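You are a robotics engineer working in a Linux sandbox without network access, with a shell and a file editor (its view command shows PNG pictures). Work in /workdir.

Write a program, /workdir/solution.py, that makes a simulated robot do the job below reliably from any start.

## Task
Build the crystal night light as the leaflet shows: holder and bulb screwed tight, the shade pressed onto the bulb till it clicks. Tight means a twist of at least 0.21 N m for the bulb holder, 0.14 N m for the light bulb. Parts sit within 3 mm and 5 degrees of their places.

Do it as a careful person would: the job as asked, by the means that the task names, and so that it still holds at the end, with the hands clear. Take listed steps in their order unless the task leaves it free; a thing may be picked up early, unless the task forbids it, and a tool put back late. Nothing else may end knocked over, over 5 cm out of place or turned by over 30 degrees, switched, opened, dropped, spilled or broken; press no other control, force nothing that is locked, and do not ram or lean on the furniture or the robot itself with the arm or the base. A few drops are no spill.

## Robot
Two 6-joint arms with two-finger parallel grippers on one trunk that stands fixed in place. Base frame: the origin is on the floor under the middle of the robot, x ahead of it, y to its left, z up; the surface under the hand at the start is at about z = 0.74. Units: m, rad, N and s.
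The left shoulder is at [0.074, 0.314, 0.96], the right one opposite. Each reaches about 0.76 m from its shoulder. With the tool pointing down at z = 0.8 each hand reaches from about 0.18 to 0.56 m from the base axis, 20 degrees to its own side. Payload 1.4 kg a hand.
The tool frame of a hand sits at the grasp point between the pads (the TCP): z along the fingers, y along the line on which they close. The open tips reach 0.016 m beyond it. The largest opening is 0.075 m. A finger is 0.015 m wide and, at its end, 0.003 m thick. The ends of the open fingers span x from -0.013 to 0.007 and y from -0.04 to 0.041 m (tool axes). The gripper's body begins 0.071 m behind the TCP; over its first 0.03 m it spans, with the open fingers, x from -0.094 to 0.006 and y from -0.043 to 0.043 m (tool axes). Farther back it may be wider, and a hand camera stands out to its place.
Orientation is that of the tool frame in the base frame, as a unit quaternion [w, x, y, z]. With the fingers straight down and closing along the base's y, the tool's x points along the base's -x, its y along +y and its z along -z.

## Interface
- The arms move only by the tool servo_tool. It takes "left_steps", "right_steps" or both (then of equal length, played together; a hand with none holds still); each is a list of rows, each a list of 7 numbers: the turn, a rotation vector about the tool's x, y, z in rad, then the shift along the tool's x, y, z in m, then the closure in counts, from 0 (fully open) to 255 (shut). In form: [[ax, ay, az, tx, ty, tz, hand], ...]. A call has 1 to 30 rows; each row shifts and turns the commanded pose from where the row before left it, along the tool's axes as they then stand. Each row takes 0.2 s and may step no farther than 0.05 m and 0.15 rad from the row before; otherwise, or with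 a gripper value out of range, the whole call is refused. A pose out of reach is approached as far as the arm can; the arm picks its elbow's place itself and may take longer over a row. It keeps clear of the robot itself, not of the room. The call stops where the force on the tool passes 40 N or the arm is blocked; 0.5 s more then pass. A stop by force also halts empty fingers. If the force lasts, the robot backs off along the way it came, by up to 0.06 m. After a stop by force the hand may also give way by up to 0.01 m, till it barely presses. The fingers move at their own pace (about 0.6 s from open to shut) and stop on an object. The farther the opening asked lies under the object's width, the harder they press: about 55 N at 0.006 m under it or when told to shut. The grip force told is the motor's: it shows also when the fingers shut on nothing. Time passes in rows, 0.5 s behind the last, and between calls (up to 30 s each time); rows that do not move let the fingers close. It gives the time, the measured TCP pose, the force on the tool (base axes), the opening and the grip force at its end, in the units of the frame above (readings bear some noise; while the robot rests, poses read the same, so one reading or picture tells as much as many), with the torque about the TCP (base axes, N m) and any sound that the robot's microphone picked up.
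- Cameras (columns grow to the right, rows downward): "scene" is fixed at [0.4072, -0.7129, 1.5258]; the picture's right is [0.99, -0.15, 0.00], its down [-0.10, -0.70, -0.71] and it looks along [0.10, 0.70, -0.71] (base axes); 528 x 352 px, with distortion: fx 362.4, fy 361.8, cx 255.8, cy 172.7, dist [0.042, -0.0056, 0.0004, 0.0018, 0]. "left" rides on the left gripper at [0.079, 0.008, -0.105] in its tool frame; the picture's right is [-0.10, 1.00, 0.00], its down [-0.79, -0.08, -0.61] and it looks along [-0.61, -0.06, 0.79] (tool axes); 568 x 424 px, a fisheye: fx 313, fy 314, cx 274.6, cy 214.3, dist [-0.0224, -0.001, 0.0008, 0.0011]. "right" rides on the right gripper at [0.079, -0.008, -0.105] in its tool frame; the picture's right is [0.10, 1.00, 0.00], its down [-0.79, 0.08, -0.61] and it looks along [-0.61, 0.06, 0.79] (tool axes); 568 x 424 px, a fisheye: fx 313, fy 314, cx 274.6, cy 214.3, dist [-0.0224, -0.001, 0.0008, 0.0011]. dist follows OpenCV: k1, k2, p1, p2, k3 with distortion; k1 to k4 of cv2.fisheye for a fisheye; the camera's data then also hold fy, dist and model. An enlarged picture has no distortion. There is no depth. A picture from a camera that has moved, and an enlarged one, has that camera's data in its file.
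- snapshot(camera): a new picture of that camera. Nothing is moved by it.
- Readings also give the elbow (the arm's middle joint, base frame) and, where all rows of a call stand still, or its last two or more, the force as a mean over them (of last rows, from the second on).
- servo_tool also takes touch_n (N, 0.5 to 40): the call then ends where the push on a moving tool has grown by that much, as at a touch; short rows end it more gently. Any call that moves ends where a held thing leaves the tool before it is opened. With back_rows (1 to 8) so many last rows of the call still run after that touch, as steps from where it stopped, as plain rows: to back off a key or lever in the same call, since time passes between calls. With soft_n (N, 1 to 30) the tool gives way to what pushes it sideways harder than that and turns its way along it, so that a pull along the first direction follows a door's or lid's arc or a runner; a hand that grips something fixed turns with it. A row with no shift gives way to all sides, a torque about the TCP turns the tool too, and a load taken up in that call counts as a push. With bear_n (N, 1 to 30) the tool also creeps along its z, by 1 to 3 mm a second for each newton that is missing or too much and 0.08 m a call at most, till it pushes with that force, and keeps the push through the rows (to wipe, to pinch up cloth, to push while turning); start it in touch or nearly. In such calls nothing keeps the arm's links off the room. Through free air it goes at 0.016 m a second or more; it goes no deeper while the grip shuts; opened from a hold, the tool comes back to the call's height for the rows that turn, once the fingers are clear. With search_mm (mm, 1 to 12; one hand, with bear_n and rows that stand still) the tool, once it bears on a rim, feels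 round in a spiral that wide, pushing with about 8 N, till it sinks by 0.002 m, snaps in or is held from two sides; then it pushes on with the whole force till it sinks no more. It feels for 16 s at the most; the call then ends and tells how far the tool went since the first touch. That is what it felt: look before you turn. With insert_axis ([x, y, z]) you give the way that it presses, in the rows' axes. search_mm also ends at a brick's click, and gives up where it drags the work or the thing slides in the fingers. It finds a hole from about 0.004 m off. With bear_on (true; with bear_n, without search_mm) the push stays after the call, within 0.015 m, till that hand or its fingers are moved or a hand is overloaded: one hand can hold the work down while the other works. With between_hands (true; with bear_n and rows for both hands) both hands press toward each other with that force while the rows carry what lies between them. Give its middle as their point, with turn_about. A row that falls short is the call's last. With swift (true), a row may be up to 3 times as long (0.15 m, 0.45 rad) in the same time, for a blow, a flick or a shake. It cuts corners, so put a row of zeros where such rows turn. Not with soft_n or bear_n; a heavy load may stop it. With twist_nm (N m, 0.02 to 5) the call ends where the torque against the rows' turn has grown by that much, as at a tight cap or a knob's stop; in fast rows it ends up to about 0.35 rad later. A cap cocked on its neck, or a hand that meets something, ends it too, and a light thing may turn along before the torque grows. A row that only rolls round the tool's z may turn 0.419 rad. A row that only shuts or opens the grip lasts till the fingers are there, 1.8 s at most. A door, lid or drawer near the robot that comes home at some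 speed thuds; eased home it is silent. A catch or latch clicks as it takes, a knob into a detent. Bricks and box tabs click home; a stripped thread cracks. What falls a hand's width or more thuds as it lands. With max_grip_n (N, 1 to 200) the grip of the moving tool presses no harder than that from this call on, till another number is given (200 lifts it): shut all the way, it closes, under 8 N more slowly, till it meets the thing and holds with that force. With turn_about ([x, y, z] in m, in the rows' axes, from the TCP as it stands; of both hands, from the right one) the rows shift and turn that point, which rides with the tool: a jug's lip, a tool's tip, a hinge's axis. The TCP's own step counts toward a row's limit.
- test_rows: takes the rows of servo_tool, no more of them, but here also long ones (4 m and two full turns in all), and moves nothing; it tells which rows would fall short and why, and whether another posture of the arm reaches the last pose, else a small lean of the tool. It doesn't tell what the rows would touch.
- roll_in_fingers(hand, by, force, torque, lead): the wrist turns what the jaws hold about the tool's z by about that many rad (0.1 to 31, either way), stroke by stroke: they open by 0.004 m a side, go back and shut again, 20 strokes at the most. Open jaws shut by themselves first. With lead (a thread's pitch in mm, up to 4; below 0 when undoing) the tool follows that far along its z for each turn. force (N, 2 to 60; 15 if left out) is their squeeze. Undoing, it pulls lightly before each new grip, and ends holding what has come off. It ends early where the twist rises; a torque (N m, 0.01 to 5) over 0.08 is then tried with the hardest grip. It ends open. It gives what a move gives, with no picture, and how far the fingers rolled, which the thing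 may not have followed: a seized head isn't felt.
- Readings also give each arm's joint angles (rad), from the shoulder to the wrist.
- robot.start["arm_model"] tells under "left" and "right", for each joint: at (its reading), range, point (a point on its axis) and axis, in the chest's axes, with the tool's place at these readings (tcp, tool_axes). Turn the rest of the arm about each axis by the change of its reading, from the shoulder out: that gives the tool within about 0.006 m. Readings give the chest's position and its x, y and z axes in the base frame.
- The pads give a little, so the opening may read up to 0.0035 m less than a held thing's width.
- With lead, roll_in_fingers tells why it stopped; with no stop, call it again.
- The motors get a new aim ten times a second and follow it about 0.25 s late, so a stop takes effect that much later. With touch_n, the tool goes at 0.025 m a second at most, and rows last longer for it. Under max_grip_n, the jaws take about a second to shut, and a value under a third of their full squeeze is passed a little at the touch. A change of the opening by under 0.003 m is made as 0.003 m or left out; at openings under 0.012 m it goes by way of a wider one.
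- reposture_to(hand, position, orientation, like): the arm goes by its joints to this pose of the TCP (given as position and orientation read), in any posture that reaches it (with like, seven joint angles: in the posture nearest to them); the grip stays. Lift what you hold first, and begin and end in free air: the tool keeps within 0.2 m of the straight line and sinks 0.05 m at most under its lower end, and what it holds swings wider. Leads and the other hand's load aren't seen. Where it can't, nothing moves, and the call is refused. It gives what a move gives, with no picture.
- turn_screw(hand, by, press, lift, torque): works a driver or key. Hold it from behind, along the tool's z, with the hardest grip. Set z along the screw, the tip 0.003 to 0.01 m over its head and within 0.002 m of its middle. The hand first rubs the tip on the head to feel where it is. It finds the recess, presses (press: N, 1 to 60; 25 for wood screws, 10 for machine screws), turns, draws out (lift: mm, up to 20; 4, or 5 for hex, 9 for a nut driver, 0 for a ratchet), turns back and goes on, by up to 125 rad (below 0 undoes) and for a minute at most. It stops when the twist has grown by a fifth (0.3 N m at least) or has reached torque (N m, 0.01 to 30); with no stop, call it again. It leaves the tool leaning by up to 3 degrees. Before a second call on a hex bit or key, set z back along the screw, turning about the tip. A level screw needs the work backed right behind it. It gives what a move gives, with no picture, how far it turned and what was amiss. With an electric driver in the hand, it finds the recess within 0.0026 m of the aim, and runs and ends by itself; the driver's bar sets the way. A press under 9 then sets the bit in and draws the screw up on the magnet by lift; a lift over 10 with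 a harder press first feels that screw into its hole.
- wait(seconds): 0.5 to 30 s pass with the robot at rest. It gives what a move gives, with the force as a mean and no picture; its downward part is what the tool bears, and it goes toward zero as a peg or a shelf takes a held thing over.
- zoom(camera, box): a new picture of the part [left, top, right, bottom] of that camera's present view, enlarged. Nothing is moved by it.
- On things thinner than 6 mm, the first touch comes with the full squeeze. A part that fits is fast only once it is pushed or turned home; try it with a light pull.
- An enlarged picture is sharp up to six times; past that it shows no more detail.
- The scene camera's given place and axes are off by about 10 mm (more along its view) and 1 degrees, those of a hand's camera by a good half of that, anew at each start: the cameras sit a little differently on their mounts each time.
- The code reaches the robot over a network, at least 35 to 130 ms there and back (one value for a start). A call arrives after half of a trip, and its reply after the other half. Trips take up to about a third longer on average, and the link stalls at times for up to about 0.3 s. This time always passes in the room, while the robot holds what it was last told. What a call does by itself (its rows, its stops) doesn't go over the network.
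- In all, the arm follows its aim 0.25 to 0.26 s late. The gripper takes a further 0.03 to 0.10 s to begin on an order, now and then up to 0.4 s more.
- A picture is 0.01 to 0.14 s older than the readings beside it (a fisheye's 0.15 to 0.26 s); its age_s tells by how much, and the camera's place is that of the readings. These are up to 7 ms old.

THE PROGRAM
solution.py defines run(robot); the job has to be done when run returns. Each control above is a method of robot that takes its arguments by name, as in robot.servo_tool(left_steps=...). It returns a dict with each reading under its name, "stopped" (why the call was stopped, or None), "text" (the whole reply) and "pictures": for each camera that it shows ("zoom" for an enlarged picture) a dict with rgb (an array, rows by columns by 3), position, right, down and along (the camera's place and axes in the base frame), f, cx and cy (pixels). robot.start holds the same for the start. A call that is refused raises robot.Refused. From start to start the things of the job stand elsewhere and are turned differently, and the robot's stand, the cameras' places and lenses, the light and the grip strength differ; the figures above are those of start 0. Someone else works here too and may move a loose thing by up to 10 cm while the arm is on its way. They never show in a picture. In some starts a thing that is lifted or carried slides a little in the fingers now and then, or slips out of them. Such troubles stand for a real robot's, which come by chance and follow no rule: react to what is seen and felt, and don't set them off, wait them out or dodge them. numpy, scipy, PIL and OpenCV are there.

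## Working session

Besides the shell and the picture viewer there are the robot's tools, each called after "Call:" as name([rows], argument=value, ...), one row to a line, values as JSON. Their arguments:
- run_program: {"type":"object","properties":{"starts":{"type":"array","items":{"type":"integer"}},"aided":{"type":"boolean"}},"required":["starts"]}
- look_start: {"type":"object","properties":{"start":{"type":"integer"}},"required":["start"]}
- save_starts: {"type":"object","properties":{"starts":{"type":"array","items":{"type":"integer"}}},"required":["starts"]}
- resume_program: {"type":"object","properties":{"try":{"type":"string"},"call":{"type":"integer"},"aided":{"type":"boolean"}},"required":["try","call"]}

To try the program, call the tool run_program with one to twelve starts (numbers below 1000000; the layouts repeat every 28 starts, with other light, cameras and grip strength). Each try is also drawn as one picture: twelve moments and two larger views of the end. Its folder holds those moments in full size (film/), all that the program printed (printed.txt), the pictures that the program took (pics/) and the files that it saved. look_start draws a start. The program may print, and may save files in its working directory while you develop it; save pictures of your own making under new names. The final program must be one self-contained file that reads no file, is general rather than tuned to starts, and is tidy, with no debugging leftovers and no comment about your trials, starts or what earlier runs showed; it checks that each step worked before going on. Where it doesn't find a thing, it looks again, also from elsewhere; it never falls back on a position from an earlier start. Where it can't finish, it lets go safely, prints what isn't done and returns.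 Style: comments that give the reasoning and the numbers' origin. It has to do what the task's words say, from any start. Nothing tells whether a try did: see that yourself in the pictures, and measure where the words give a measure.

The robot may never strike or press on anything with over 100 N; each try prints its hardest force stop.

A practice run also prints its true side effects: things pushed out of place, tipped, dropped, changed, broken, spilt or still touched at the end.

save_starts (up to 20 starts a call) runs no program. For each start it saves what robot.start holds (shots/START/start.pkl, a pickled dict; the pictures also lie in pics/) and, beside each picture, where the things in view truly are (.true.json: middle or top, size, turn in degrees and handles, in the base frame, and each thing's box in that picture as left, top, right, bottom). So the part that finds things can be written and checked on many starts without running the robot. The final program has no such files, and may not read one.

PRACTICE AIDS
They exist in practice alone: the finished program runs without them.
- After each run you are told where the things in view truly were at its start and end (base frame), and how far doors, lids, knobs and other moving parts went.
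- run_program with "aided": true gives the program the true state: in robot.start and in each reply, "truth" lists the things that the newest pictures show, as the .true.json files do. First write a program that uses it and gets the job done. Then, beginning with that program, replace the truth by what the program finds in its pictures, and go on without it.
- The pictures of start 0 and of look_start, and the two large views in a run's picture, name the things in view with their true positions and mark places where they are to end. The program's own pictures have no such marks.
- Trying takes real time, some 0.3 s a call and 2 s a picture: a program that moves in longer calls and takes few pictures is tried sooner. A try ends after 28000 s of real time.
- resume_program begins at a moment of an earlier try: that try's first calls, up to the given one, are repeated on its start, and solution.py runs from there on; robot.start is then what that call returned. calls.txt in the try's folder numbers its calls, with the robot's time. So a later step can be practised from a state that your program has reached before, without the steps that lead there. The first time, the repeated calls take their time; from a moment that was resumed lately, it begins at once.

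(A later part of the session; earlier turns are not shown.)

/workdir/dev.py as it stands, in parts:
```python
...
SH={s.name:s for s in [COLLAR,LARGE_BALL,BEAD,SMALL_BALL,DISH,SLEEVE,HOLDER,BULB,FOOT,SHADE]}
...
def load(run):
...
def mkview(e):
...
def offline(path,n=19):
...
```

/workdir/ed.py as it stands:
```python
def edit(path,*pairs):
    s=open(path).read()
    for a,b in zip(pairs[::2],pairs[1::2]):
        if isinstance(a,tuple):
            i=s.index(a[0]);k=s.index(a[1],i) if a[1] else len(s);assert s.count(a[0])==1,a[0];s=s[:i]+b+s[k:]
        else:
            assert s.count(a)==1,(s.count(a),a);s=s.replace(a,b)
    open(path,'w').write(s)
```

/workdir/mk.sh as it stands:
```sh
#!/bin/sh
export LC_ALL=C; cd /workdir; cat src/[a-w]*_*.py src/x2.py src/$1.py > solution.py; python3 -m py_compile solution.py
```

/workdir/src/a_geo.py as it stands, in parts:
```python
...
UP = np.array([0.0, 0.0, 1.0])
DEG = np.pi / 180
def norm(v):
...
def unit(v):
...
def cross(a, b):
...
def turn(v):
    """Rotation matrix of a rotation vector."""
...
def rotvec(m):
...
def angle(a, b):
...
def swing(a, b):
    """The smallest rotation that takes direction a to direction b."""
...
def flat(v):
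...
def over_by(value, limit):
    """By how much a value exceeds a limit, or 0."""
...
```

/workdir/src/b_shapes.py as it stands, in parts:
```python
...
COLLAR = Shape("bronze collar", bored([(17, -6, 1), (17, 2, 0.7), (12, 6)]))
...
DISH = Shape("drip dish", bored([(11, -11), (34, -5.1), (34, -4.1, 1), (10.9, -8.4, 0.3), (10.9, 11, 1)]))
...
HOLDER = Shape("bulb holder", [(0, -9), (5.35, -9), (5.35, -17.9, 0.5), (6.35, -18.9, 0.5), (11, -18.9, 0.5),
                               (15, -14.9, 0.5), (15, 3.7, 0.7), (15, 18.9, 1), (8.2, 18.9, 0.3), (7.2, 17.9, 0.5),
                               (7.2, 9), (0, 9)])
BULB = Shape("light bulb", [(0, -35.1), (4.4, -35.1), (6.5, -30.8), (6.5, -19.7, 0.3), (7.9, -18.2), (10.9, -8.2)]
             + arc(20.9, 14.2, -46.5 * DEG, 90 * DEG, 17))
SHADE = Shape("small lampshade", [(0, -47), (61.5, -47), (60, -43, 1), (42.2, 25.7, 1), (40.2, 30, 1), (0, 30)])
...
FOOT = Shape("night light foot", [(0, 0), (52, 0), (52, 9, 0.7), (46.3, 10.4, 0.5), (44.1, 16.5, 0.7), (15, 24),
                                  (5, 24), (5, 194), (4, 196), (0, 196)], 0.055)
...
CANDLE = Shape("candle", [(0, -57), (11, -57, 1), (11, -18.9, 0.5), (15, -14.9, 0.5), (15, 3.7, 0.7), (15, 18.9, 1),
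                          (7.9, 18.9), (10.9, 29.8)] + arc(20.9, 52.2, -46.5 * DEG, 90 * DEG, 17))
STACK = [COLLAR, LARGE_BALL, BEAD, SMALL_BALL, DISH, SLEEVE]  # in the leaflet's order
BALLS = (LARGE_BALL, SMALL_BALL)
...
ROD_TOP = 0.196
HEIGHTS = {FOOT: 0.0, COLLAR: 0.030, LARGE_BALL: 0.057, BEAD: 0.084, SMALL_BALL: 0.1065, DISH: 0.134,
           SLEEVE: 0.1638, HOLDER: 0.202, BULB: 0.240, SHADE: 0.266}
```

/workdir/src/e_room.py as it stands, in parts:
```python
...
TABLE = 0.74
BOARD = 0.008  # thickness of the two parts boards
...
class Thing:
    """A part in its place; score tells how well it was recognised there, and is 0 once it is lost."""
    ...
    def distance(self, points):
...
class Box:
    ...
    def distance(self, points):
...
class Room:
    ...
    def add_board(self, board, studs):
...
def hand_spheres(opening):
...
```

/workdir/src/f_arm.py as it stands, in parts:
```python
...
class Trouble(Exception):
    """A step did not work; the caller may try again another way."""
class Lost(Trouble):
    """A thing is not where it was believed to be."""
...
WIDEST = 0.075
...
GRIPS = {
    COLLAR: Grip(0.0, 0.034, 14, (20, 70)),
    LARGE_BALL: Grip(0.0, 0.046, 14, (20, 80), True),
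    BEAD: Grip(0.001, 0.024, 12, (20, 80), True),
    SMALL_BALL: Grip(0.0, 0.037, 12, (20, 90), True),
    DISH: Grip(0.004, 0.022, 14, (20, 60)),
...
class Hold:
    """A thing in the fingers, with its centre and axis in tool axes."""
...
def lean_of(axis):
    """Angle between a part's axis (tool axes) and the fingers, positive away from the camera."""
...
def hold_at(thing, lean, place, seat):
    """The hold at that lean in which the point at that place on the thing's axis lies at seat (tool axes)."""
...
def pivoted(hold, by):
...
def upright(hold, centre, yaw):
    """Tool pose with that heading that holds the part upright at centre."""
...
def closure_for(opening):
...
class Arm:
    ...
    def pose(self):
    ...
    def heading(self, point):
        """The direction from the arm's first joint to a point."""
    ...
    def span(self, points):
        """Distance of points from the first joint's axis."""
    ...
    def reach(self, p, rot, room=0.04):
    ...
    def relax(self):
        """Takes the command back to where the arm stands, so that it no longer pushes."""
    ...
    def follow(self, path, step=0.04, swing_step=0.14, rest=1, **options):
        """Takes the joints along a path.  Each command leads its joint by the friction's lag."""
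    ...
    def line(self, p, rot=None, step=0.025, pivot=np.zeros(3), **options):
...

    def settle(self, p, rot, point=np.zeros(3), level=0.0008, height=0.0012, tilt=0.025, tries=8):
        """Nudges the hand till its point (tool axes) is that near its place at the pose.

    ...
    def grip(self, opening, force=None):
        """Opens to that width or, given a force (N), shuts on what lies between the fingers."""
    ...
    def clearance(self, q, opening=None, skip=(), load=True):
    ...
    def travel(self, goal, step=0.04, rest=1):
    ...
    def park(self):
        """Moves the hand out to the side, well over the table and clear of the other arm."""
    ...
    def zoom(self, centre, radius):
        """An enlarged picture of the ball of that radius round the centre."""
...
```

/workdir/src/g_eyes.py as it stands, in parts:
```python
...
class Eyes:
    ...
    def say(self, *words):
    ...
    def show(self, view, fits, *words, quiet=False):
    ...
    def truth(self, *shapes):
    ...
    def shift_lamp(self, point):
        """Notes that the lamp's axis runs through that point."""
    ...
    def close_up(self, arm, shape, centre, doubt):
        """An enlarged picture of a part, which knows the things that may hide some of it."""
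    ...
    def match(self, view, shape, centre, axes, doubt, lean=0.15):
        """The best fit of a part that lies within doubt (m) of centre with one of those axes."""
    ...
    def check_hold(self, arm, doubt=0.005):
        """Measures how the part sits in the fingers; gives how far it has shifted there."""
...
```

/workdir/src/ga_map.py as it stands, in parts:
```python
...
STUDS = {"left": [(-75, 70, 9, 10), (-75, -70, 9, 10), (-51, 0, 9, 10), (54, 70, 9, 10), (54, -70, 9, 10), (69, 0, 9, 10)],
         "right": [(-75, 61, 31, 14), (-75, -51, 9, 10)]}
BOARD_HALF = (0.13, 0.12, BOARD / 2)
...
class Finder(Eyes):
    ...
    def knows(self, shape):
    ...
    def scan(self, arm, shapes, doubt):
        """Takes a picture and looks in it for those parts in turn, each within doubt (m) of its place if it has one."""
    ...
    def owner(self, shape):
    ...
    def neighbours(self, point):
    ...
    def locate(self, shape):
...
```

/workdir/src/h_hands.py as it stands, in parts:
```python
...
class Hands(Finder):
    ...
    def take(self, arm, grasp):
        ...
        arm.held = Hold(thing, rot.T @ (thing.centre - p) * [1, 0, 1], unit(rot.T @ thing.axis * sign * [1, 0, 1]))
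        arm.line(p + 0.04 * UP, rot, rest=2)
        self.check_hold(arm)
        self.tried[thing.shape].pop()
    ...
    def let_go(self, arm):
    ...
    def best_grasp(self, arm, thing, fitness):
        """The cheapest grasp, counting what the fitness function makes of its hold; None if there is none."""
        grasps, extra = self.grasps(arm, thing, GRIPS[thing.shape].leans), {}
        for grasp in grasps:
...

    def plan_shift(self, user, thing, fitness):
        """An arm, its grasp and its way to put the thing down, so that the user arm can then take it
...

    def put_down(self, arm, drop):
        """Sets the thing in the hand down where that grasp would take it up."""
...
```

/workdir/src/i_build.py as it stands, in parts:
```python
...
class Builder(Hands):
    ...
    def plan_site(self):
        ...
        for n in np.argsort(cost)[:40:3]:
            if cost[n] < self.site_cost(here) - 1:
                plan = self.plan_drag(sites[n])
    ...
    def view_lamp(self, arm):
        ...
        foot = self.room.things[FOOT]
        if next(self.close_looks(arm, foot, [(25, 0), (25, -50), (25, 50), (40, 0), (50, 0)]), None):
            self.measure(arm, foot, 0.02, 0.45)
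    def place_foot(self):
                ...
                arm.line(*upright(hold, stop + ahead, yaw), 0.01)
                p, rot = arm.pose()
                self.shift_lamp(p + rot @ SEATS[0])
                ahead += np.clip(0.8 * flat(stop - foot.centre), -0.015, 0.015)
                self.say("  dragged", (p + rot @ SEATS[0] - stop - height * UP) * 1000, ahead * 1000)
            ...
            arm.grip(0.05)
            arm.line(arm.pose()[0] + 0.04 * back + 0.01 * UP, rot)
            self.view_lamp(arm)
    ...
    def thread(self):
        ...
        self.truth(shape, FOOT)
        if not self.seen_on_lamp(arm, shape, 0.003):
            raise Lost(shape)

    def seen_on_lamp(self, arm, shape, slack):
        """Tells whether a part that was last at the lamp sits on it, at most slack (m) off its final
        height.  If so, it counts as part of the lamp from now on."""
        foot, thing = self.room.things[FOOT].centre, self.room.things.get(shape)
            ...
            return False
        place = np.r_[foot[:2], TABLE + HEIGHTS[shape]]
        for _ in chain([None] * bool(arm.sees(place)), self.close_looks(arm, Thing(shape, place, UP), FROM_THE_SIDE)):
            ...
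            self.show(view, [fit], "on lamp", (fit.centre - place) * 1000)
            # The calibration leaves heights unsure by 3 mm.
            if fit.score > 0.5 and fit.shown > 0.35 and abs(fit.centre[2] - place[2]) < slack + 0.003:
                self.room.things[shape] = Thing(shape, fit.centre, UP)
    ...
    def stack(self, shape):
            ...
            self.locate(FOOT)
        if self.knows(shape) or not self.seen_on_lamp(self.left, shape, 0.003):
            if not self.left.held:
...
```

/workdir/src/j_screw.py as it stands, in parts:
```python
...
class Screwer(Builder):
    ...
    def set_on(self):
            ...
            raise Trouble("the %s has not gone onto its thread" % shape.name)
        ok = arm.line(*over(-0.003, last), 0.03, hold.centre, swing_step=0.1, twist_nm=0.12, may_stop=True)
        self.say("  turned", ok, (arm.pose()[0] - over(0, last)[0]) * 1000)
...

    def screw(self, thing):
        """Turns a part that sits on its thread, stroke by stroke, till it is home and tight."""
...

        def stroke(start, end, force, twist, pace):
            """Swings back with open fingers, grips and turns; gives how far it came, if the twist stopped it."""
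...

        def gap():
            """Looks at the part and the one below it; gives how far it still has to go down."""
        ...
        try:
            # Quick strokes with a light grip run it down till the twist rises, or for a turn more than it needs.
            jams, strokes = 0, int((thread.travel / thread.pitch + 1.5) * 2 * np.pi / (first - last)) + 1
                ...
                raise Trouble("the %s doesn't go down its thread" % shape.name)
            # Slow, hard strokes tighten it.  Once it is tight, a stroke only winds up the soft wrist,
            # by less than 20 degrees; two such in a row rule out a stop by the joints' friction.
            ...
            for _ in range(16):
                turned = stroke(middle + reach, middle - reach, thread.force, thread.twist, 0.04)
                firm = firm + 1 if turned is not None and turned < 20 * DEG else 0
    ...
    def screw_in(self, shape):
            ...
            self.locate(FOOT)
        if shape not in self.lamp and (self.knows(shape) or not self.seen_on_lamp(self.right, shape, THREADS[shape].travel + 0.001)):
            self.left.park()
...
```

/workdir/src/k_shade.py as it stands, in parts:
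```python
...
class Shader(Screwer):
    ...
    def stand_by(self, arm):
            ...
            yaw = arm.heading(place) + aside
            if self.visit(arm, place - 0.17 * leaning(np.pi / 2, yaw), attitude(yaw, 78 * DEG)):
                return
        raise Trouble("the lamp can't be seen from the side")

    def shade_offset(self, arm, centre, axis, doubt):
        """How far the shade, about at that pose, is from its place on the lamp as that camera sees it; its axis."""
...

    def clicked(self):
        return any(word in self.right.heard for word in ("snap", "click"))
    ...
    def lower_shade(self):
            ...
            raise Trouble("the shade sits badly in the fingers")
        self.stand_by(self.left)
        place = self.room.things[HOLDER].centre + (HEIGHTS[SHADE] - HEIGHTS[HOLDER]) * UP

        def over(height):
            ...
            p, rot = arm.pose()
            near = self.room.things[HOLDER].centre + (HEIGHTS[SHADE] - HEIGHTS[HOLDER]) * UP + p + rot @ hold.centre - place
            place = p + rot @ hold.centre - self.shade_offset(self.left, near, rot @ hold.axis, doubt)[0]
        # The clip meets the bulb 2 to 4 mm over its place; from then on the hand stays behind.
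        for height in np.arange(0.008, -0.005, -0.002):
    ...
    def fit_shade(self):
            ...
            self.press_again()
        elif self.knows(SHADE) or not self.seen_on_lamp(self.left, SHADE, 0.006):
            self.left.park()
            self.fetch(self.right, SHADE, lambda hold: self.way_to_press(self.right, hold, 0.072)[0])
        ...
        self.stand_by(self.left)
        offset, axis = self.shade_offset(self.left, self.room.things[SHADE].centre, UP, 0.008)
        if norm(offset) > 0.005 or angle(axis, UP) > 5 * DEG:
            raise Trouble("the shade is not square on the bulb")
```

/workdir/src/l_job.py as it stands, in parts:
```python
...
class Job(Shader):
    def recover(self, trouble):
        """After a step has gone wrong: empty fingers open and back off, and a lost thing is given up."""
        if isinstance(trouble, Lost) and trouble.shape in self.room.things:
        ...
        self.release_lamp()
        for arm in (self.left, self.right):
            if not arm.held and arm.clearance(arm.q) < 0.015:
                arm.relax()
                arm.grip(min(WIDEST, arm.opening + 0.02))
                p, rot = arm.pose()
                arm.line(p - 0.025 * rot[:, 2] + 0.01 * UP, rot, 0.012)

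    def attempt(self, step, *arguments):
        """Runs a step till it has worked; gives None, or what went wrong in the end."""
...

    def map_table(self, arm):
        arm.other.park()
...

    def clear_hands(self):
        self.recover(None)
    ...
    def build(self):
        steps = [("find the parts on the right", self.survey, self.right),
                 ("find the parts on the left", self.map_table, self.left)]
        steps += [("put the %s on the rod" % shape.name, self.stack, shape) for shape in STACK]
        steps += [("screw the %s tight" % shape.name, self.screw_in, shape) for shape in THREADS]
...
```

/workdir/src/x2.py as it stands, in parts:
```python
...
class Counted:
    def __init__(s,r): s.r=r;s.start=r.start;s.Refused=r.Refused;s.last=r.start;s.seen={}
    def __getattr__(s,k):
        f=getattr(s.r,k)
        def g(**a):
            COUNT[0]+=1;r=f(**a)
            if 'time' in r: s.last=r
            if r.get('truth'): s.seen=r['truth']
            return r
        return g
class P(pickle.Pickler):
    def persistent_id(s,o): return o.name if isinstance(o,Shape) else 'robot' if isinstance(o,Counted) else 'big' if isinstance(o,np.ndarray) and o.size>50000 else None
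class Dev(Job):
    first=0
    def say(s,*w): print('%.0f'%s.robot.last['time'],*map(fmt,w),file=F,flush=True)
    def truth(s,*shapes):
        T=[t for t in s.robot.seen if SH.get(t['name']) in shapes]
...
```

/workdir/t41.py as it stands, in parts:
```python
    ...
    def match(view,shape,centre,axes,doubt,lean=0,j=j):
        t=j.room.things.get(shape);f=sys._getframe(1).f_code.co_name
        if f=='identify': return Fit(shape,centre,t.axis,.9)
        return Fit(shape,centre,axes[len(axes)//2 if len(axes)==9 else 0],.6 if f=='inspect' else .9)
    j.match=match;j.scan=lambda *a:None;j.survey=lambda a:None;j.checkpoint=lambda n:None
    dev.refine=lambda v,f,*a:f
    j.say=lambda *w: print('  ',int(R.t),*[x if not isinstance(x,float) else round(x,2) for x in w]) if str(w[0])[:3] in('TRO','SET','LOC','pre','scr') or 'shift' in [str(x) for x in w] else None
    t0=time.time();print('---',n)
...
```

```bash
cd /workdir && python3 - <<'E'
from ed import edit
edit('src/h_hands.py',
('        grasps, extra = self.grasps','    def plan_shift'),'''        grasps = self.grasps(arm, thing, GRIPS[thing.shape].leans)
        holds = {grasp.kind[0]: grasp.hold for grasp in reversed(grasps)}
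        # The hold will come out a few degrees off the plan, and should still do then.
        extra = {lean: fitness(hold) + 2 * sum(np.isinf(fitness(pivoted(hold, by * DEG))) for by in (-4, 4))
                 for lean, hold in holds.items()}
        for grasp in grasps:
            grasp.cost += extra[grasp.kind[0]]
        return min((g for g in grasps if np.isfinite(g.cost)), key=lambda g: g.cost, default=None)

''',
('    def put_down',None),'''    def put_down(self, arm, there, rot):
        """Sets the thing in the hand down at that place, with the tool turned about like rot."""
        hold, shape = arm.held, there.shape
        axis, hand = there.axis * np.sign(there.axis @ rot @ hold.axis), hand_spheres(GRIPS[shape].opening)
        level = self.room.level(there.centre)

        def over(height):
            """The pose in which the thing, or else the hand, is that far over the surface."""
            now = swing(rot @ hold.axis, axis) @ rot if angle(rot @ hold.axis, axis) < 0.2 else rot
            depth = max(shape.depth(now @ hold.axis), np.max(hand[:, 3] - (hand[:, :3] - hold.centre) @ now[2]) + 0.001)
            return np.r_[there.centre[:2], level + depth + height] - now @ hold.centre, now

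        arm.travel(arm.reach(*over(0.03)), rest=2)
        try:
            self.check_hold(arm)
        except Trouble:
            pass  # the fingers still feel it, and it has to go down all the same
        arm.line(*over(0.006), 0.012)
        arm.settle(*over(0.0), hold.centre, 0.004, 0.001, 0.03, 4)
        self.let_go(arm)
        arm.back_off(0.045 * UP)

    def set_aside(self, arm):
        """Puts down whatever the hand holds at a free spot, as nearly at rest as the hold allows."""
        hold, shape, options = arm.held, arm.held.thing.shape, []
        self.say("SET ASIDE", shape.name)
        for spot, aside, lean in product(self.free_spots(arm, hold.thing), range(-120, 121, 30), range(-40, 71, 5)):
            rot = attitude(arm.heading(spot) + aside * DEG, lean * DEG)
            axis = rot @ hold.axis
            there = Thing(shape, spot + shape.depth(axis) * UP, axis)
            q = arm.cal.joints(there.centre - rot @ hold.centre + np.outer([0, 0.045], UP), rot)
            if joint_room(q).min() > 0.12:
                tilt = np.arccos(abs(axis[2])) if GRIPS[shape].either_end else angle(axis, UP)
                # It should stand, or else lie, and the hand should not have to let it fall for want of room.
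                fall = over_by(0.001, arm.clearance(q[0], GRIPS[shape].opening, load=False))
                cost = 4 * min(tilt + (shape is BULB), abs(tilt - (GRIPS[shape].lying or np.pi / 2)) + 0.3) + 300 * fall
                options.append((cost + 4 * over_by(0.35, joint_room(q).min()) + 0.1 * abs(aside * DEG), there, rot))
        if not options:
            raise Trouble("there is no place to put the %s down" % shape.name)
        self.put_down(arm, *min(options, key=lambda option: option[0])[1:])

    def examine(self, user, shape):
        """Finds out just how a loose part lies, with the camera that gets nearest to it."""
        if not self.knows(shape):
            self.locate(shape)
        centre = self.room.things[shape].centre
        arm = user.other if user.span(centre) > max(0.68, user.other.span(centre)) else user
        self.look_round(arm, centre)
        self.inspect(arm, self.room.things[shape])

    def plan_fetch(self, user, thing, fitness, keen):
        """The next move toward getting a part into that hand: an arm, its grasp and, unless that is the
        hold wanted, how to put down again what it takes.  If keen, a poor grasp is bettered by a shift."""
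        pick = self.best_grasp(user, thing, fitness)
        plan = (pick.cost if pick else np.inf, user, pick, None)
        if not pick or keen and pick.cost > 3.5:
            shift = self.plan_shift(user, thing, fitness)
            plan = shift if shift[0] + 1 < plan[0] else plan
        if not plan[2] and thing.shape in BALLS:  # a ball can be brought nearer without regard to its bore
            thing.axis = UP
            plan = self.plan_shift(user, thing, fitness)
        loose = [self.room.things[s] for s in self.neighbours(thing.centre) if s not in (thing.shape, FOOT)]
        for other in sorted(loose, key=lambda t: t.distance(thing.centre)):
            if not plan[2] and other.distance(thing.centre) < thing.shape.reach + 0.03:  # it may be in the way
                self.examine(user, other.shape)
                plan = self.plan_shift(user, self.room.things[other.shape], lambda hold: 0.0)
        if not plan[2]:
            raise Trouble("there is no way to take the %s" % thing.shape.name)
        self.say("=== grasp", plan[2].hold.thing.shape.name, plan[1].side, "shift" if plan[3] else "", plan[0], plan[2].kind, angle(plan[2].rot[:, 2], -UP) / DEG)
        return plan[1:]

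    def fetch(self, user, shape, fitness):
        """Gets a part into that hand, in a hold for which the fitness function gives a finite cost."""
        for arm in (user, user.other):
            if arm.held and not (arm is user and arm.held.thing.shape is shape and np.isfinite(fitness(arm.held))):
                self.set_aside(arm)
        shifts, examined = 0, False
        for _ in range(8):
            if user.held:
                return
            if not examined:
                self.examine(user, shape)
            arm, pick, drop = self.plan_fetch(user, self.room.things[shape], fitness, shifts < 2)
            self.truth(shape)
            arm.other.park()
            examined = True
            if self.take(arm, pick) and drop:
                self.put_down(arm, drop.hold.thing, drop.rot)
                shifts, examined = shifts + 1, False
        if not user.held:
            raise Trouble("the %s could not be taken" % shape.name)


''')
edit('src/f_arm.py','''    def settle(self''','''    def back_off(self, shift, step=0.025):
        """Shifts the hand straight by that much, or by as much of it as is in reach."""
        p, rot = self.pose()
        share = np.linspace(0, 1, 9)[1:, None]
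        path = self.cal.joints(p + share * shift, rot)
        path = path[np.logical_and.accumulate(joint_room(path) > 0.01)]
        if len(path):
            self.follow(path, step, rest=2)

    def settle(self''')
edit('src/h_hands.py','''        arm.line(p + 0.04 * UP, rot, rest=2)
''','''        arm.back_off(0.04 * UP)
''')
edit('src/i_build.py','''            p, rot = arm.pose()
            arm.line(p - (shape.radius + 0.022) * unit(flat(rot[:, 2])) + 0.012 * UP, rot, rest=2)
''','''            arm.back_off(0.012 * UP - (shape.radius + 0.022) * unit(flat(arm.pose()[1][:, 2])))
''',
'arm.line(arm.pose()[0] + 0.04 * back + 0.01 * UP, rot)','arm.back_off(0.04 * back + 0.01 * UP)',
'[(25, 0), (25, -50), (25, 50), (40, 0), (50, 0)]','FROM_ABOVE[3:]',
'self.site_cost(here) - 1:','self.site_cost(here) - 1.5:',
'''            # The calibration leaves heights unsure by 3 mm.
            if fit.score > 0.5 and fit.shown > 0.35 and abs(fit.centre[2] - place[2]) < slack + 0.003:''',
'''            # So far over the table the calibration leaves heights unsure by up to a centimetre.
            if fit.score > 0.5 and fit.shown > 0.35 and abs(fit.centre[2] - place[2]) < 0.01:''',
'''        """Tells whether a part that was last at the lamp sits on it, at most slack (m) off its final
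        height.  If so, it counts as part of the lamp from now on."""''','''        """Tells whether a part that was last at the lamp sits on it, about raised (m) over its final
        height.  If so, it counts as part of the lamp from now on."""''',
'def seen_on_lamp(self, arm, shape, slack):','def seen_on_lamp(self, arm, shape, raised=0.0):',
'TABLE + HEIGHTS[shape]]','TABLE + HEIGHTS[shape] + raised]',
'self.seen_on_lamp(arm, shape, 0.003)','self.seen_on_lamp(arm, shape)','self.seen_on_lamp(self.left, shape, 0.003)','self.seen_on_lamp(self.left, shape)')
edit('src/j_screw.py',
'''            p, rot = arm.pose()
            arm.line(p - 0.05 * unit(flat(rot[:, 2])), rot, 0.015)
''','''            arm.back_off(-0.05 * unit(flat(arm.pose()[1][:, 2])), 0.015)
''',
('        ok = arm.line(*over(-0.003, last)','    def screw(self'),'''        try:
            arm.line(*over(-0.003, last), 0.03, hold.centre, swing_step=0.1)
            self.say("  turned", (arm.pose()[0] - over(0, last)[0]) * 1000)
        finally:
            hold.thing.score = 0
            if arm.held:
                self.let_go(arm)
                arm.back_off(0.03 * UP)
        self.truth(shape, FOOT)
        if not self.seen_on_lamp(arm, shape, thread.travel):
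            raise Lost(shape)

''',
'THREADS[shape].travel + 0.001)):','THREADS[shape].travel)):',
('        def stroke(start','        def gap()'),'''        def stroke(start, end, force, pace, **stop):
            """Swings back with open fingers, grips and turns; gives how far it came, if a twist stopped it."""
            swing_to(start)
            arm.closure = 255  # shut in the same call, so that the twist counts from the empty hand's
            sink = thread.pitch * (start - end) / (2 * np.pi) + 0.001
            through = arm.line(*upright(hold, thing.centre - sink * UP, end), 0.04, hold.centre, swing_step=pace,
                               pause=1, rest=0, max_grip_n=force, may_stop=bool(stop), **stop)
            rot = arm.pose()[1]
            turned = start - np.arctan2(-rot[1, 0], -rot[0, 0])
            self.say("  stroke", through, stop, turned / DEG, (arm.pose()[0] + rot @ hold.centre - thing.centre) * 1000, arm.opening, arm.reply["right_torque"][2], rotvec(arm.cal.tool(arm.command)[1] @ rot.T)[2], arm.reply["left_torque"][2], arm.reply.get("heard"))
            self.truth(shape, FOOT)
            if arm.opening < grip.width - 0.006:
                raise Lost(FOOT)
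            return turned if "torque" in (arm.reply["stopped"] or "") else None

''',
('            # Quick strokes','            # Slow, hard'),'''            # Quick strokes run it down, with a grip so light that the pads slip once it is home.  The camera
            # tells the gap within a millimetre, so the strokes go on till that no longer shrinks.
            advance, left, idle = thread.pitch * (first - last) / (2 * np.pi), gap(), 0
            while left > 0.4 * advance and idle < 2:
                strokes = int(np.clip(left / advance + 0.5, 1, 5))
                for _ in range(strokes):
                    stroke(first, last, grip.force, 0.14)
                before, left = left, gap()
                idle += before - left < 0.5 * strokes * advance
            if left > 0.003:
                raise Trouble("the %s doesn't go down its thread" % shape.name)
''',
'thread.force, thread.twist, 0.04)','thread.force, 0.04, twist_nm=thread.twist)',
'''            p, rot = arm.pose()
            arm.line(p + 0.03 * UP, rot, 0.015)
''','''            arm.back_off(0.03 * UP, 0.015)
''')
edit('src/k_shade.py',
('    def shade_offset','    def clicked'),'''    def find_candle(self, arm, doubt):
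        """The holder's place, from the outline of sleeve, holder and bulb together."""
        holder = self.room.things[HOLDER]
        view = self.close_up(arm, CANDLE, holder.centre + 0.01 * UP, doubt)
        fit = self.match(view, CANDLE, holder.centre, [UP], doubt, 0.03)
        self.show(view, [fit], "candle", (fit.centre - holder.centre) * 1000)
        if fit.score < 0.45:
            raise Lost(FOOT)
        holder.centre = fit.centre
        self.shift_lamp(fit.centre)
        return fit.centre

    def shade_offset(self, arm, offset, axis, doubt):
        """How far the shade is from its place on the lamp as that camera sees it, and its axis, given a guess at both."""
        place = self.find_candle(arm, 0.004) + (HEIGHTS[SHADE] - HEIGHTS[HOLDER]) * UP
        view = arm.zoom(place + offset, SHADE.size + doubt)
        fit = self.match(view, SHADE, place + offset, [axis], doubt)
        self.show(view, [fit], "shade", (fit.centre - place) * 1000, fit.axis[:2] / DEG)
        self.truth(SHADE, BULB)
        if fit.score < 0.45:
            raise Trouble("the shade is not seen over the lamp")
        return fit.centre - place, fit.axis

''',
'''attitude(yaw, 78 * DEG)):
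                return
''','''attitude(yaw, 78 * DEG)):
                return self.find_candle(arm, 0.016)
''',
'''        p, rot = arm.pose()
        arm.line(p + 0.025 * UP, rot, 0.012)
''','''        arm.back_off(0.025 * UP, 0.012)
''',
'''        self.stand_by(self.left)
        place = self.room.things[HOLDER].centre + (HEIGHTS[SHADE] - HEIGHTS[HOLDER]) * UP
''','''        place = self.stand_by(self.left) + (HEIGHTS[SHADE] - HEIGHTS[HOLDER]) * UP
''',
('            near = self.room','        # The clip'),'''            centre = p + rot @ hold.centre
            place = centre - self.shade_offset(self.left, centre - place, rot @ hold.axis, doubt)[0]
''',
'self.seen_on_lamp(self.left, SHADE, 0.006):\n            self.left','self.seen_on_lamp(self.left, SHADE):\n            self.left',
'self.seen_on_lamp(self.left, SHADE, 0.006)','self.seen_on_lamp(self.left, SHADE)',
'''self.shade_offset(self.left, self.room.things[SHADE].centre, UP, 0.008)
        if norm(offset) > 0.005 or''','''self.shade_offset(self.left, np.zeros(3), UP, 0.008)
        sight = unit(self.room.things[SHADE].centre - self.left.cal.camera(self.left.q)[0])  # along it, sizes tell too little
        if norm(cross(offset, sight)) > 0.003 or''')
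edit('src/l_job.py',
('        for arm in (self.left, self.right):\n            if not arm.held and','    def attempt'),'''        for arm in (self.left, self.right):
            if arm.clearance(arm.q) < 0.015:
                arm.relax()
                if not arm.held:
                    arm.grip(min(WIDEST, arm.opening + 0.02))
                arm.back_off(0.04 * UP if arm.held else 0.01 * UP - 0.025 * arm.pose()[1][:, 2], 0.012)

''',
'''empty fingers open and back off, and a lost thing is given up.''','''a lost thing's place is given up, and the hands back off, empty ones opened.''',
('    def map_table','    def clear_hands'),'',
('        steps = [("find the parts on the right"','        steps += [("put'),'''        steps = [("find the parts", self.map_table)]
''')
E
cat t40.py | cut -c1-200 | head -30; ./mk.sh e0
```

```text
from t23 import *
import sys,traceback
def make(n):
    j=Job(FakeRobot(n));T=truth(n);j.say=lambda *w:print(*w)
    for nm,t in T.items():
        c=np.array(t['centre'])
        if nm in SH:
            s=SH[nm]
            if s is FOOT: c[2]=TABLE
            ax=leaning(t['tilt']*DEG,t['yaw']*DEG)
            if s in BALLS and ax[2]<0: ax=-ax
            j.room.things[s]=Thing(s,c,ax)
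        elif 'board' in nm:
            side='left' if 'crystal' in nm else 'right'
            b=Box([c[0],c[1],TABLE+BOARD/2],BOARD_HALF,(t['yaw']+90)*DEG);j.room.boards.append(b)
            for x,y,w,h in np.array(STUDS[side])*1e-3:
                j.room.studs.append(Box(b.centre+b.axes@[x,y,(BOARD+h)/2],[w/2,w/2,h/2],np.arctan2(*b.axes[1::-1,0])))
    for s,t in j.room.things.items():
        if s is not FOOT: t.centre[2]=max(t.centre[2],j.room.level(t.centre)+s.depth(t.axis)) if angle(t.axis,UP)>1.2 else t.centre[2]
    j.room.front=0.2
    for a in (j.left,j.right):
        m=MIRROR[a.side];a.q=a.reach(np.array([0.25,0.52,1.0])*m,attitude(0.8*m[1],0.5))
    return j
if __name__=='__main__':
  for n in map(int,sys.argv[1:]):
    j=make(n);th=j.room.things;t0=time.time()
    try:
        print('---',n,'foot',th[FOOT].centre[:2],'cost %.1f'%j.site_cost(th[FOOT].centre))
        for shape in STACK+[HOLDER,BULB,SHADE]:
            t0=time.time()
```

```bash
cd /workdir && sed -i 's/norm(cross(offset, sight)) > 0.003/norm(cross(offset, sight)) > 0.004/' src/k_shade.py && python3 - <<'E'
from ed import edit
edit('t40.py',("            b=Box(","    for s,t in j.room.things.items():\n        if s is not"),"            j.room.add_board(Box([c[0],c[1],TABLE+BOARD/2],BOARD_HALF,turn(UP*(t['yaw']+90)*DEG)),STUDS[side])\n",
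"    j.room.front=0.2\n","    j.room.front=0.2;j.room.walls.append(Box([.4,max(.58,max(b.centre[1] for b in j.room.boards)+.27)+.1,1],[1,.1,1]))\n")
edit('t41.py','j.survey=lambda a:None','j.map_table=lambda:None')
E
time python3 t41.py 0 1 2 4 6 9 16 2>&1 | cut -c1-160
```

```text
--- 0
   266 screw 25.0 130.0
   366 TROUBLE the bulb holder doesn't go down its thread
   385 screw 25.0 130.0
   485 TROUBLE the bulb holder doesn't go down its thread
   505 screw 25.0 130.0
   605 TROUBLE the bulb holder doesn't go down its thread
   624 screw 25.0 130.0
   724 TROUBLE the bulb holder doesn't go down its thread
   744 screw 25.0 130.0
   843 TROUBLE the bulb holder doesn't go down its thread
   863 screw 25.0 130.0
   963 TROUBLE the bulb holder doesn't go down its thread
   982 screw 25.0 130.0
   1082 TROUBLE the bulb holder doesn't go down its thread
Stopped, because the bulb holder doesn't go down its thread. Not done: screw the bulb holder tight; screw the light bulb tight; press the shade on.
   end 8 t 1101 calls 438 cpu 11
--- 1
   287 screw 25.0 130.0
   387 TROUBLE the bulb holder doesn't go down its thread
   406 screw 25.0 130.0
   505 TROUBLE the bulb holder doesn't go down its thread
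   525 screw 25.0 130.0
   624 TROUBLE the bulb holder doesn't go down its thread
   643 screw 25.0 130.0
   743 TROUBLE the bulb holder doesn't go down its thread
   762 screw 25.0 130.0
   861 TROUBLE the bulb holder doesn't go down its thread
   881 screw 25.0 130.0
   980 TROUBLE the bulb holder doesn't go down its thread
   999 screw 25.0 130.0
   1099 TROUBLE the bulb holder doesn't go down its thread
Stopped, because the bulb holder doesn't go down its thread. Not done: screw the bulb holder tight; screw the light bulb tight; press the shade on.
   end 8 t 1116 calls 443 cpu 9
--- 2
   227 === grasp bulb holder right shift 2.21 (-75, np.int64(1)) 15.0
   294 screw 25.0 130.0
   393 TROUBLE the bulb holder doesn't go down its thread
   413 screw 25.0 130.0
   513 TROUBLE the bulb holder doesn't go down its thread
   533 screw 25.0 130.0
   633 TROUBLE the bulb holder doesn't go down its thread
   653 screw 25.0 130.0
   753 TROUBLE the bulb holder doesn't go down its thread
   773 screw 25.0 130.0
   873 TROUBLE the bulb holder doesn't go down its thread
   892 screw 25.0 130.0
   992 TROUBLE the bulb holder doesn't go down its thread
   1012 screw 25.0 130.0
   1112 TROUBLE the bulb holder doesn't go down its thread
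Stopped, because the bulb holder doesn't go down its thread. Not done: screw the bulb holder tight; screw the light bulb tight; press the shade on.
   end 8 t 1131 calls 455 cpu 14
--- 4
   242 === grasp bulb holder right shift 2.21 (-105, np.int64(0)) 15.0
   306 screw 25.0 130.0
   405 TROUBLE the bulb holder doesn't go down its thread
   425 screw 25.0 130.0
   525 TROUBLE the bulb holder doesn't go down its thread
   545 screw 25.0 130.0
   646 TROUBLE the bulb holder doesn't go down its thread
   665 screw 25.0 130.0
   766 TROUBLE the bulb holder doesn't go down its thread
   785 screw 25.0 130.0
   886 TROUBLE the bulb holder doesn't go down its thread
   905 screw 25.0 130.0
   1006 TROUBLE the bulb holder doesn't go down its thread
   1025 screw 25.0 130.0
   1126 TROUBLE the bulb holder doesn't go down its thread
Stopped, because the bulb holder doesn't go down its thread. Not done: screw the bulb holder tight; screw the light bulb tight; press the shade on.
   end 8 t 1145 calls 456 cpu 13
--- 6
   230 === grasp bulb holder right shift 3.38 (-85, np.int64(4)) 11.17
   296 screw 25.0 130.0
   395 TROUBLE the bulb holder doesn't go down its thread
   415 screw 25.0 130.0
   515 TROUBLE the bulb holder doesn't go down its thread
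   535 screw 25.0 130.0
   636 TROUBLE the bulb holder doesn't go down its thread
   655 screw 25.0 130.0
   756 TROUBLE the bulb holder doesn't go down its thread
   775 screw 25.0 130.0
   876 TROUBLE the bulb holder doesn't go down its thread
   895 screw 25.0 130.0
   996 TROUBLE the bulb holder doesn't go down its thread
   1015 screw 25.0 130.0
   1116 TROUBLE the bulb holder doesn't go down its thread
Stopped, because the bulb holder doesn't go down its thread. Not done: screw the bulb holder tight; screw the light bulb tight; press the shade on.
   end 8 t 1135 calls 458 cpu 12
--- 9
   225 === grasp bulb holder right shift 2.39 (-90, np.int64(0)) 0.0
   289 screw 25.0 130.0
   388 TROUBLE the bulb holder doesn't go down its thread
   407 screw 25.0 130.0
   507 TROUBLE the bulb holder doesn't go down its thread
   526 screw 25.0 130.0
   626 TROUBLE the bulb holder doesn't go down its thread
   645 screw 25.0 130.0
   744 TROUBLE the bulb holder doesn't go down its thread
   763 screw 25.0 130.0
   863 TROUBLE the bulb holder doesn't go down its thread
   882 screw 25.0 130.0
   981 TROUBLE the bulb holder doesn't go down its thread
   1001 screw 25.0 130.0
   1100 TROUBLE the bulb holder doesn't go down its thread
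Stopped, because the bulb holder doesn't go down its thread. Not done: screw the bulb holder tight; screw the light bulb tight; press the shade on.
   end 8 t 1118 calls 451 cpu 11
--- 16
   271 screw 25.0 130.0
   371 TROUBLE the bulb holder doesn't go down its thread
   390 screw 25.0 130.0
   490 TROUBLE the bulb holder doesn't go down its thread
   510 screw 25.0 130.0
   610 TROUBLE the bulb holder doesn't go down its thread
   630 screw 25.0 130.0
   730 TROUBLE the bulb holder doesn't go down its thread
   749 screw 25.0 130.0
   849 TROUBLE the bulb holder doesn't go down its thread
   869 screw 25.0 130.0
   969 TROUBLE the bulb holder doesn't go down its thread
   988 screw 25.0 130.0
   1088 TROUBLE the bulb holder doesn't go down its thread
Stopped, because the bulb holder doesn't go down its thread. Not done: screw the bulb holder tight; screw the light bulb tight; press the shade on.
   end 8 t 1107 calls 441 cpu 10
real	1m23.730s
user	1m22.931s
sys	0m0.386s
```

```bash
cd /workdir && cat > t49.py <<'E'
# offline: blobs with masks and comb on the start-93 pictures; check_hold on the bad cases
from dev import *
j=offline('039_start93/state2');D=load('039_start93');S=[e for e in D if e[1]=='scan' and e[0]>56]
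j.views={};th=j.room.things;th[COLLAR].score=0
class Cam:
    cal=j.left.cal
    def snapshot(s): return s.v
def confirm(arm,rough,least,doubt): print('     confirm',rough.shape.name,rough.centre*1000,'%.2f'%rough.score,least)
j.confirm=confirm
for e in S[:7]:
    c=Cam();c.v=mkview(e);t0=time.time();pt=np.array([.45,.08,.74]);print(e[0]);j.scan(c,j.neighbours(pt)+[COLLAR],.025);print('   dish',th[DISH].centre*1000,'%.1fs'%(time.time()-t0))
for run,n,lean in (('039_start84',160,-75),('039_start84',172,-75),('039_start85',114,40),('039_start85',114,52),('039_start85',114,20),('039_start89',169,84),('039_start89',169,91),('039_start88',75,40),('039_start88',101,43),('039_start88',101,60),('039_start88',211,38),('039_start88',211,48),('039_start88',138,65)):
    e=[e for e in load(run) if e[0]==n][0];v=mkview(e);nm,c,a,sc=e[4][0];sh=SH[nm];p,R=v.tool;g=GRIPS[sh].place
    seat=R.T@(c+g*a-p);a=attitude(0,lean*DEG).T@UP
    class A: held=Hold(Thing(sh,c,a),seat-g*a,a);pose=lambda s:v.tool;zoom=lambda s,*a:v
    t0=time.time();sft=j.check_hold(A());print(n,nm,lean,'-> %.1f'%(lean_of(A.held.axis)/DEG),'shift %.1f'%(sft*1000),'%.1fs'%(time.time()-t0))
E
python3 t49.py
```

```text
57
     confirm night light foot [ 329.17 -105.03  740.58] 0.84 0.6
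     confirm bronze collar [438.89  54.03 746.03] 0.80 0.56
   dish [480.4   33.09 752.58] 0.6s
58
     confirm large crystal ball [ 724.07 -102.95  752.11] 0.45 0.6592778562621863
     confirm large crystal ball [711.04 -16.71 757.45] 0.42 0.6592778562621863
     confirm small crystal ball [723.02 -26.62 754.23] 0.52 0.8304166466950627
     confirm small crystal ball [692.45  28.18 739.74] 0.42 0.8304166466950627
   dish [483.77  32.87 752.58] 0.7s
59
     confirm bronze collar [436.56  55.52 755.02] 0.85 0.56
   dish [482.01  31.88 752.58] 0.4s
60
     confirm large crystal ball [258.89 168.91 728.63] 0.49 0.6592778562621863
   dish [482.01  31.88 752.58] 0.3s
61
     confirm large crystal ball [692.93 -23.7  770.69] 0.46 0.6592778562621863
     confirm small crystal ball [450.49 235.84 794.54] 0.78 0.8304166466950627
     confirm bronze collar [442.68  54.52 751.39] 0.84 0.56
   dish [484.91  32.73 752.58] 0.7s
62
     confirm large crystal ball [277.46 194.89 745.76] 0.49 0.6592778562621863
     confirm bronze collar [443.26  52.44 746.88] 0.89 0.56
   dish [483.64  32.72 752.58] 0.9s
64
     confirm bronze collar [439.94  59.21 754.44] 0.81 0.56
     confirm bronze collar [350.22 -67.29 741.95] 0.63 0.56
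   dish [483.16  34.39 752.58] 0.5s
160 light bulb -75 -> -74.9 shift 0.2 0.4s
172 light bulb -75 -> -74.8 shift 0.1 0.4s
114 drip dish 40 -> 40.0 shift 7.4 0.4s
114 drip dish 52 -> 40.0 shift 7.0 0.4s
114 drip dish 20 -> 40.0 shift 8.0 1.9s
169 light bulb 84 -> 83.8 shift 0.4 0.4s
169 light bulb 91 -> 83.7 shift 2.1 0.4s
75 large crystal ball 40 -> 40.0 shift 0.1 0.5s
101 small crystal ball 43 -> 43.0 shift 0.1 0.5s
101 small crystal ball 60 -> 51.7 shift 0.1 0.5s
211 small lampshade 38 -> 38.6 shift 0.5 0.3s
211 small lampshade 48 -> 38.6 shift 6.7 0.3s
138 bulb holder 65 -> 75.6 shift 0.6 0.4s
```

```bash
cd /workdir && python3 - <<'E'
from ed import edit
edit('t41.py',"        if f=='identify'","        if f=='measure' and shape in THREADS and shape in j.lamp: centre=np.r_[centre[:2],max(TABLE+HEIGHTS[shape],centre[2]-.002)]\n        if f=='identify'",
"str(w[0])[:3] in('TRO','SET','LOC','pre','scr') or 'shift' in [str(x) for x in w]","str(w[0])[:3] in('TRO','SET','LOC','pre')")
edit('src/x2.py',"""            COUNT[0]+=1;r=f(**a)
""","""            COUNT[0]+=1
            if k=='servo_tool' and s.drop is not None:
                key=[x for x in a if x.endswith('_steps')][0];side=key[:-6];rows=a[key]
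                if s.drop<len(rows):
                    n,s.drop=s.drop,None;w=closure_for(s.last[side+'_gripper_width']+.007)
                    r=f(**{key:rows[:n]+[x[:6]+[w] for x in (rows[n:]+[[0.0]*7]*2)[:2]]});print('  FORCED DROP at',r[side+'_position'],file=F,flush=True)
                    r=f(**{key:[[0.0]*6+[255]]});r=s.r.reposture_to(hand=side,position=list(r[side+'_position']),orientation=list(r[side+'_orientation']),like=list(r[side+'_joint angles']))
                    r['stopped']='the held thing left the tool';s.last=r;return r
                s.drop-=len(rows)
            r=f(**a)
""","s.seen={}\n","s.seen={};s.drop=None\n")
E
cat > src/e22.py <<'E'
def experiment(j):
    rng=np.random.default_rng(int(abs(j.robot.start['left_position'][0])*1e4))
    j.checkpoint(0);j.attempt(j.map_table);j.checkpoint(1);j.attempt(j.place_foot);res=[]
    for n,shape in enumerate(STACK+[HOLDER,BULB,SHADE]):
        arm=j.owner(shape);done=[]
        fit=(lambda h:j.way_down(h)[0]) if shape in STACK else (lambda h:j.way_to_press(j.right,h,.072)[0]) if shape is SHADE else (lambda h:j.first_turn(h)[0])
        def step():
            j.fetch(arm,shape,fit)
            if not done:
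                done.append(1);arm.other.park();h=arm.held;foot=j.room.things[FOOT].centre
                yaw=j.way_down(h)[1] if shape in STACK else j.way_to_press(arm,h,.072)[1] if shape is SHADE else j.first_turn(h)[1]
                z=ROD_TOP+.025-shape.bottom if shape in STACK else HEIGHTS[shape]+(.072 if shape is SHADE else .03)
                j.robot.drop=int(rng.integers(1,9))
                try: arm.travel(arm.reach(*upright(h,foot+z*UP,yaw)),rest=2)
                finally: j.robot.drop=None
            j.set_aside(arm);j.truth(shape)
        j.checkpoint(n+2)
        t=j.attempt(step)
        if t: res.append(str(t))
    j.attempt(j.clear_hands);print(res)
E
python3 t41.py 2 6 2>&1 | cut -c1-160; cat > t50.py <<'E'
# set_aside for all parts and many leans on the fake robot
import sys;sys.argv=sys.argv[:1]
from t41 import *
for n in (2,9):
  j=make(n);j.robot=j.left.robot=j.right.robot=R=Sim(j,j.robot.start);j.say=lambda *w:None;j.check_hold=lambda *a:0
  for a in (j.left,j.right): a.command=a.q.copy();a.feel_load=lambda s:None
  for sh in GRIPS:
    arm=j.owner(sh);out=[];t=j.room.things[sh];c0,a0=t.centre.copy(),t.axis.copy();t0=time.time()
    for lean in (-170,-120,-75,-30,18,40,77,100,140):
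        arm.held=hold_at(t,lean*DEG,GRIPS[sh].place,SEATS[1]);t.centre,t.axis=c0,a0
        try: j.set_aside(arm);out.append('%d:%d/%.0f'%(lean,angle(t.axis,UP)/DEG,1000*(t.centre[2]-j.room.level(t.centre)-sh.depth(t.axis))))
        except Trouble as e: out.append('%d:%s'%(lean,e));arm.held=None
    t.centre,t.axis=c0,a0;print(sh.name[-6:],*out,'%.0fs'%(time.time()-t0))
E
python3 t50.py
```

```text
--- 2
   370 TROUBLE the bulb holder doesn't get tight
   430 TROUBLE the bulb holder doesn't get tight
   491 TROUBLE the bulb holder doesn't get tight
   552 TROUBLE the bulb holder doesn't get tight
   613 TROUBLE the bulb holder doesn't get tight
   674 TROUBLE the bulb holder doesn't get tight
   735 TROUBLE the bulb holder doesn't get tight
Stopped, because the bulb holder doesn't get tight. Not done: screw the bulb holder tight; screw the light bulb tight; press the shade on.
   end 8 t 754 calls 534 cpu 12
--- 6
   372 TROUBLE the bulb holder doesn't get tight
   433 TROUBLE the bulb holder doesn't get tight
   494 TROUBLE the bulb holder doesn't get tight
   555 TROUBLE the bulb holder doesn't get tight
   616 TROUBLE the bulb holder doesn't get tight
   677 TROUBLE the bulb holder doesn't get tight
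   738 TROUBLE the bulb holder doesn't get tight
Stopped, because the bulb holder doesn't get tight. Not done: screw the bulb holder tight; screw the light bulb tight; press the shade on.
   end 8 t 757 calls 537 cpu 11
collar -170:130/-0 -120:90/-0 -75:89/-0 -30:10/1 18:12/0 40:15/0 77:91/-0 100:90/-0 140:89/-0 6s
l ball -170:179/-0 -120:175/0 -75:89/-0 -30:0/-0 18:1/-0 40:0/-0 77:91/-0 100:90/-0 140:179/-0 7s
s bead -170:170/3 -120:90/-0 -75:89/-0 -30:0/3 18:3/3 40:0/4 77:91/-0 100:90/-0 140:89/-0 6s
l ball -170:179/-0 -120:170/0 -75:89/-0 -30:0/-0 18:1/-0 40:0/-0 77:91/-0 100:90/-0 140:179/0 6s
p dish -170:129/-0 -120:90/0 -75:89/-0 -30:0/-0 18:1/-0 40:0/-0 77:91/-0 100:90/-0 140:90/-0 6s
sleeve -170:179/-0 -120:170/0 -75:89/-0 -30:0/-0 18:1/-0 40:0/-0 77:91/0 100:90/-0 140:179/0 6s
holder -170:130/0 -120:90/-0 -75:89/-0 -30:0/-0 18:1/-0 40:0/-0 77:91/0 100:90/-0 140:90/-0 6s
t bulb -170:130/-0 -120:80/-0 -75:70/0 -30:69/-0 18:57/-0 40:69/-0 77:71/0 100:70/0 140:85/0 6s
pshade -170:130/-0 -120:90/0 -75:89/-0 -30:0/-1 18:1/0 40:0/-0 77:7/-0 100:89/-0 140:90/0 5s
collar -170:130/1 -120:90/-0 -75:89/-0 -30:10/1 18:12/0 40:15/0 77:91/-0 100:89/-0 140:89/-0 6s
l ball -170:179/-0 -120:175/0 -75:89/-0 -30:0/-0 18:1/-0 40:0/-0 77:91/-0 100:89/0 140:179/-0 6s
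s bead -170:170/3 -120:90/-0 -75:89/-0 -30:0/3 18:2/3 40:0/4 77:91/-0 100:90/-0 140:89/-0 6s
l ball -170:179/-0 -120:170/-0 -75:89/-0 -30:0/-0 18:1/-0 40:0/-0 77:91/-0 100:89/0 140:179/0 6s
p dish -170:130/0 -120:90/-0 -75:89/-0 -30:0/-0 18:1/-0 40:0/-0 77:91/-0 100:90/-0 140:90/-0 6s
sleeve -170:179/-0 -120:170/-0 -75:89/-0 -30:0/-0 18:1/-0 40:0/-0 77:91/0 100:89/-0 140:179/0 6s
holder -170:130/-0 -120:90/-0 -75:89/-0 -30:0/-0 18:1/-0 40:0/-0 77:91/0 100:90/-0 140:90/-0 6s
t bulb -170:130/-0 -120:80/-0 -75:70/0 -30:69/-0 18:57/-0 40:69/-0 77:71/0 100:70/0 140:85/0 6s
pshade -170:129/-0 -120:89/-0 -75:90/0 -30:0/-1 18:2/-0 40:0/-1 77:7/-1 100:89/-0 140:90/0 4s
```

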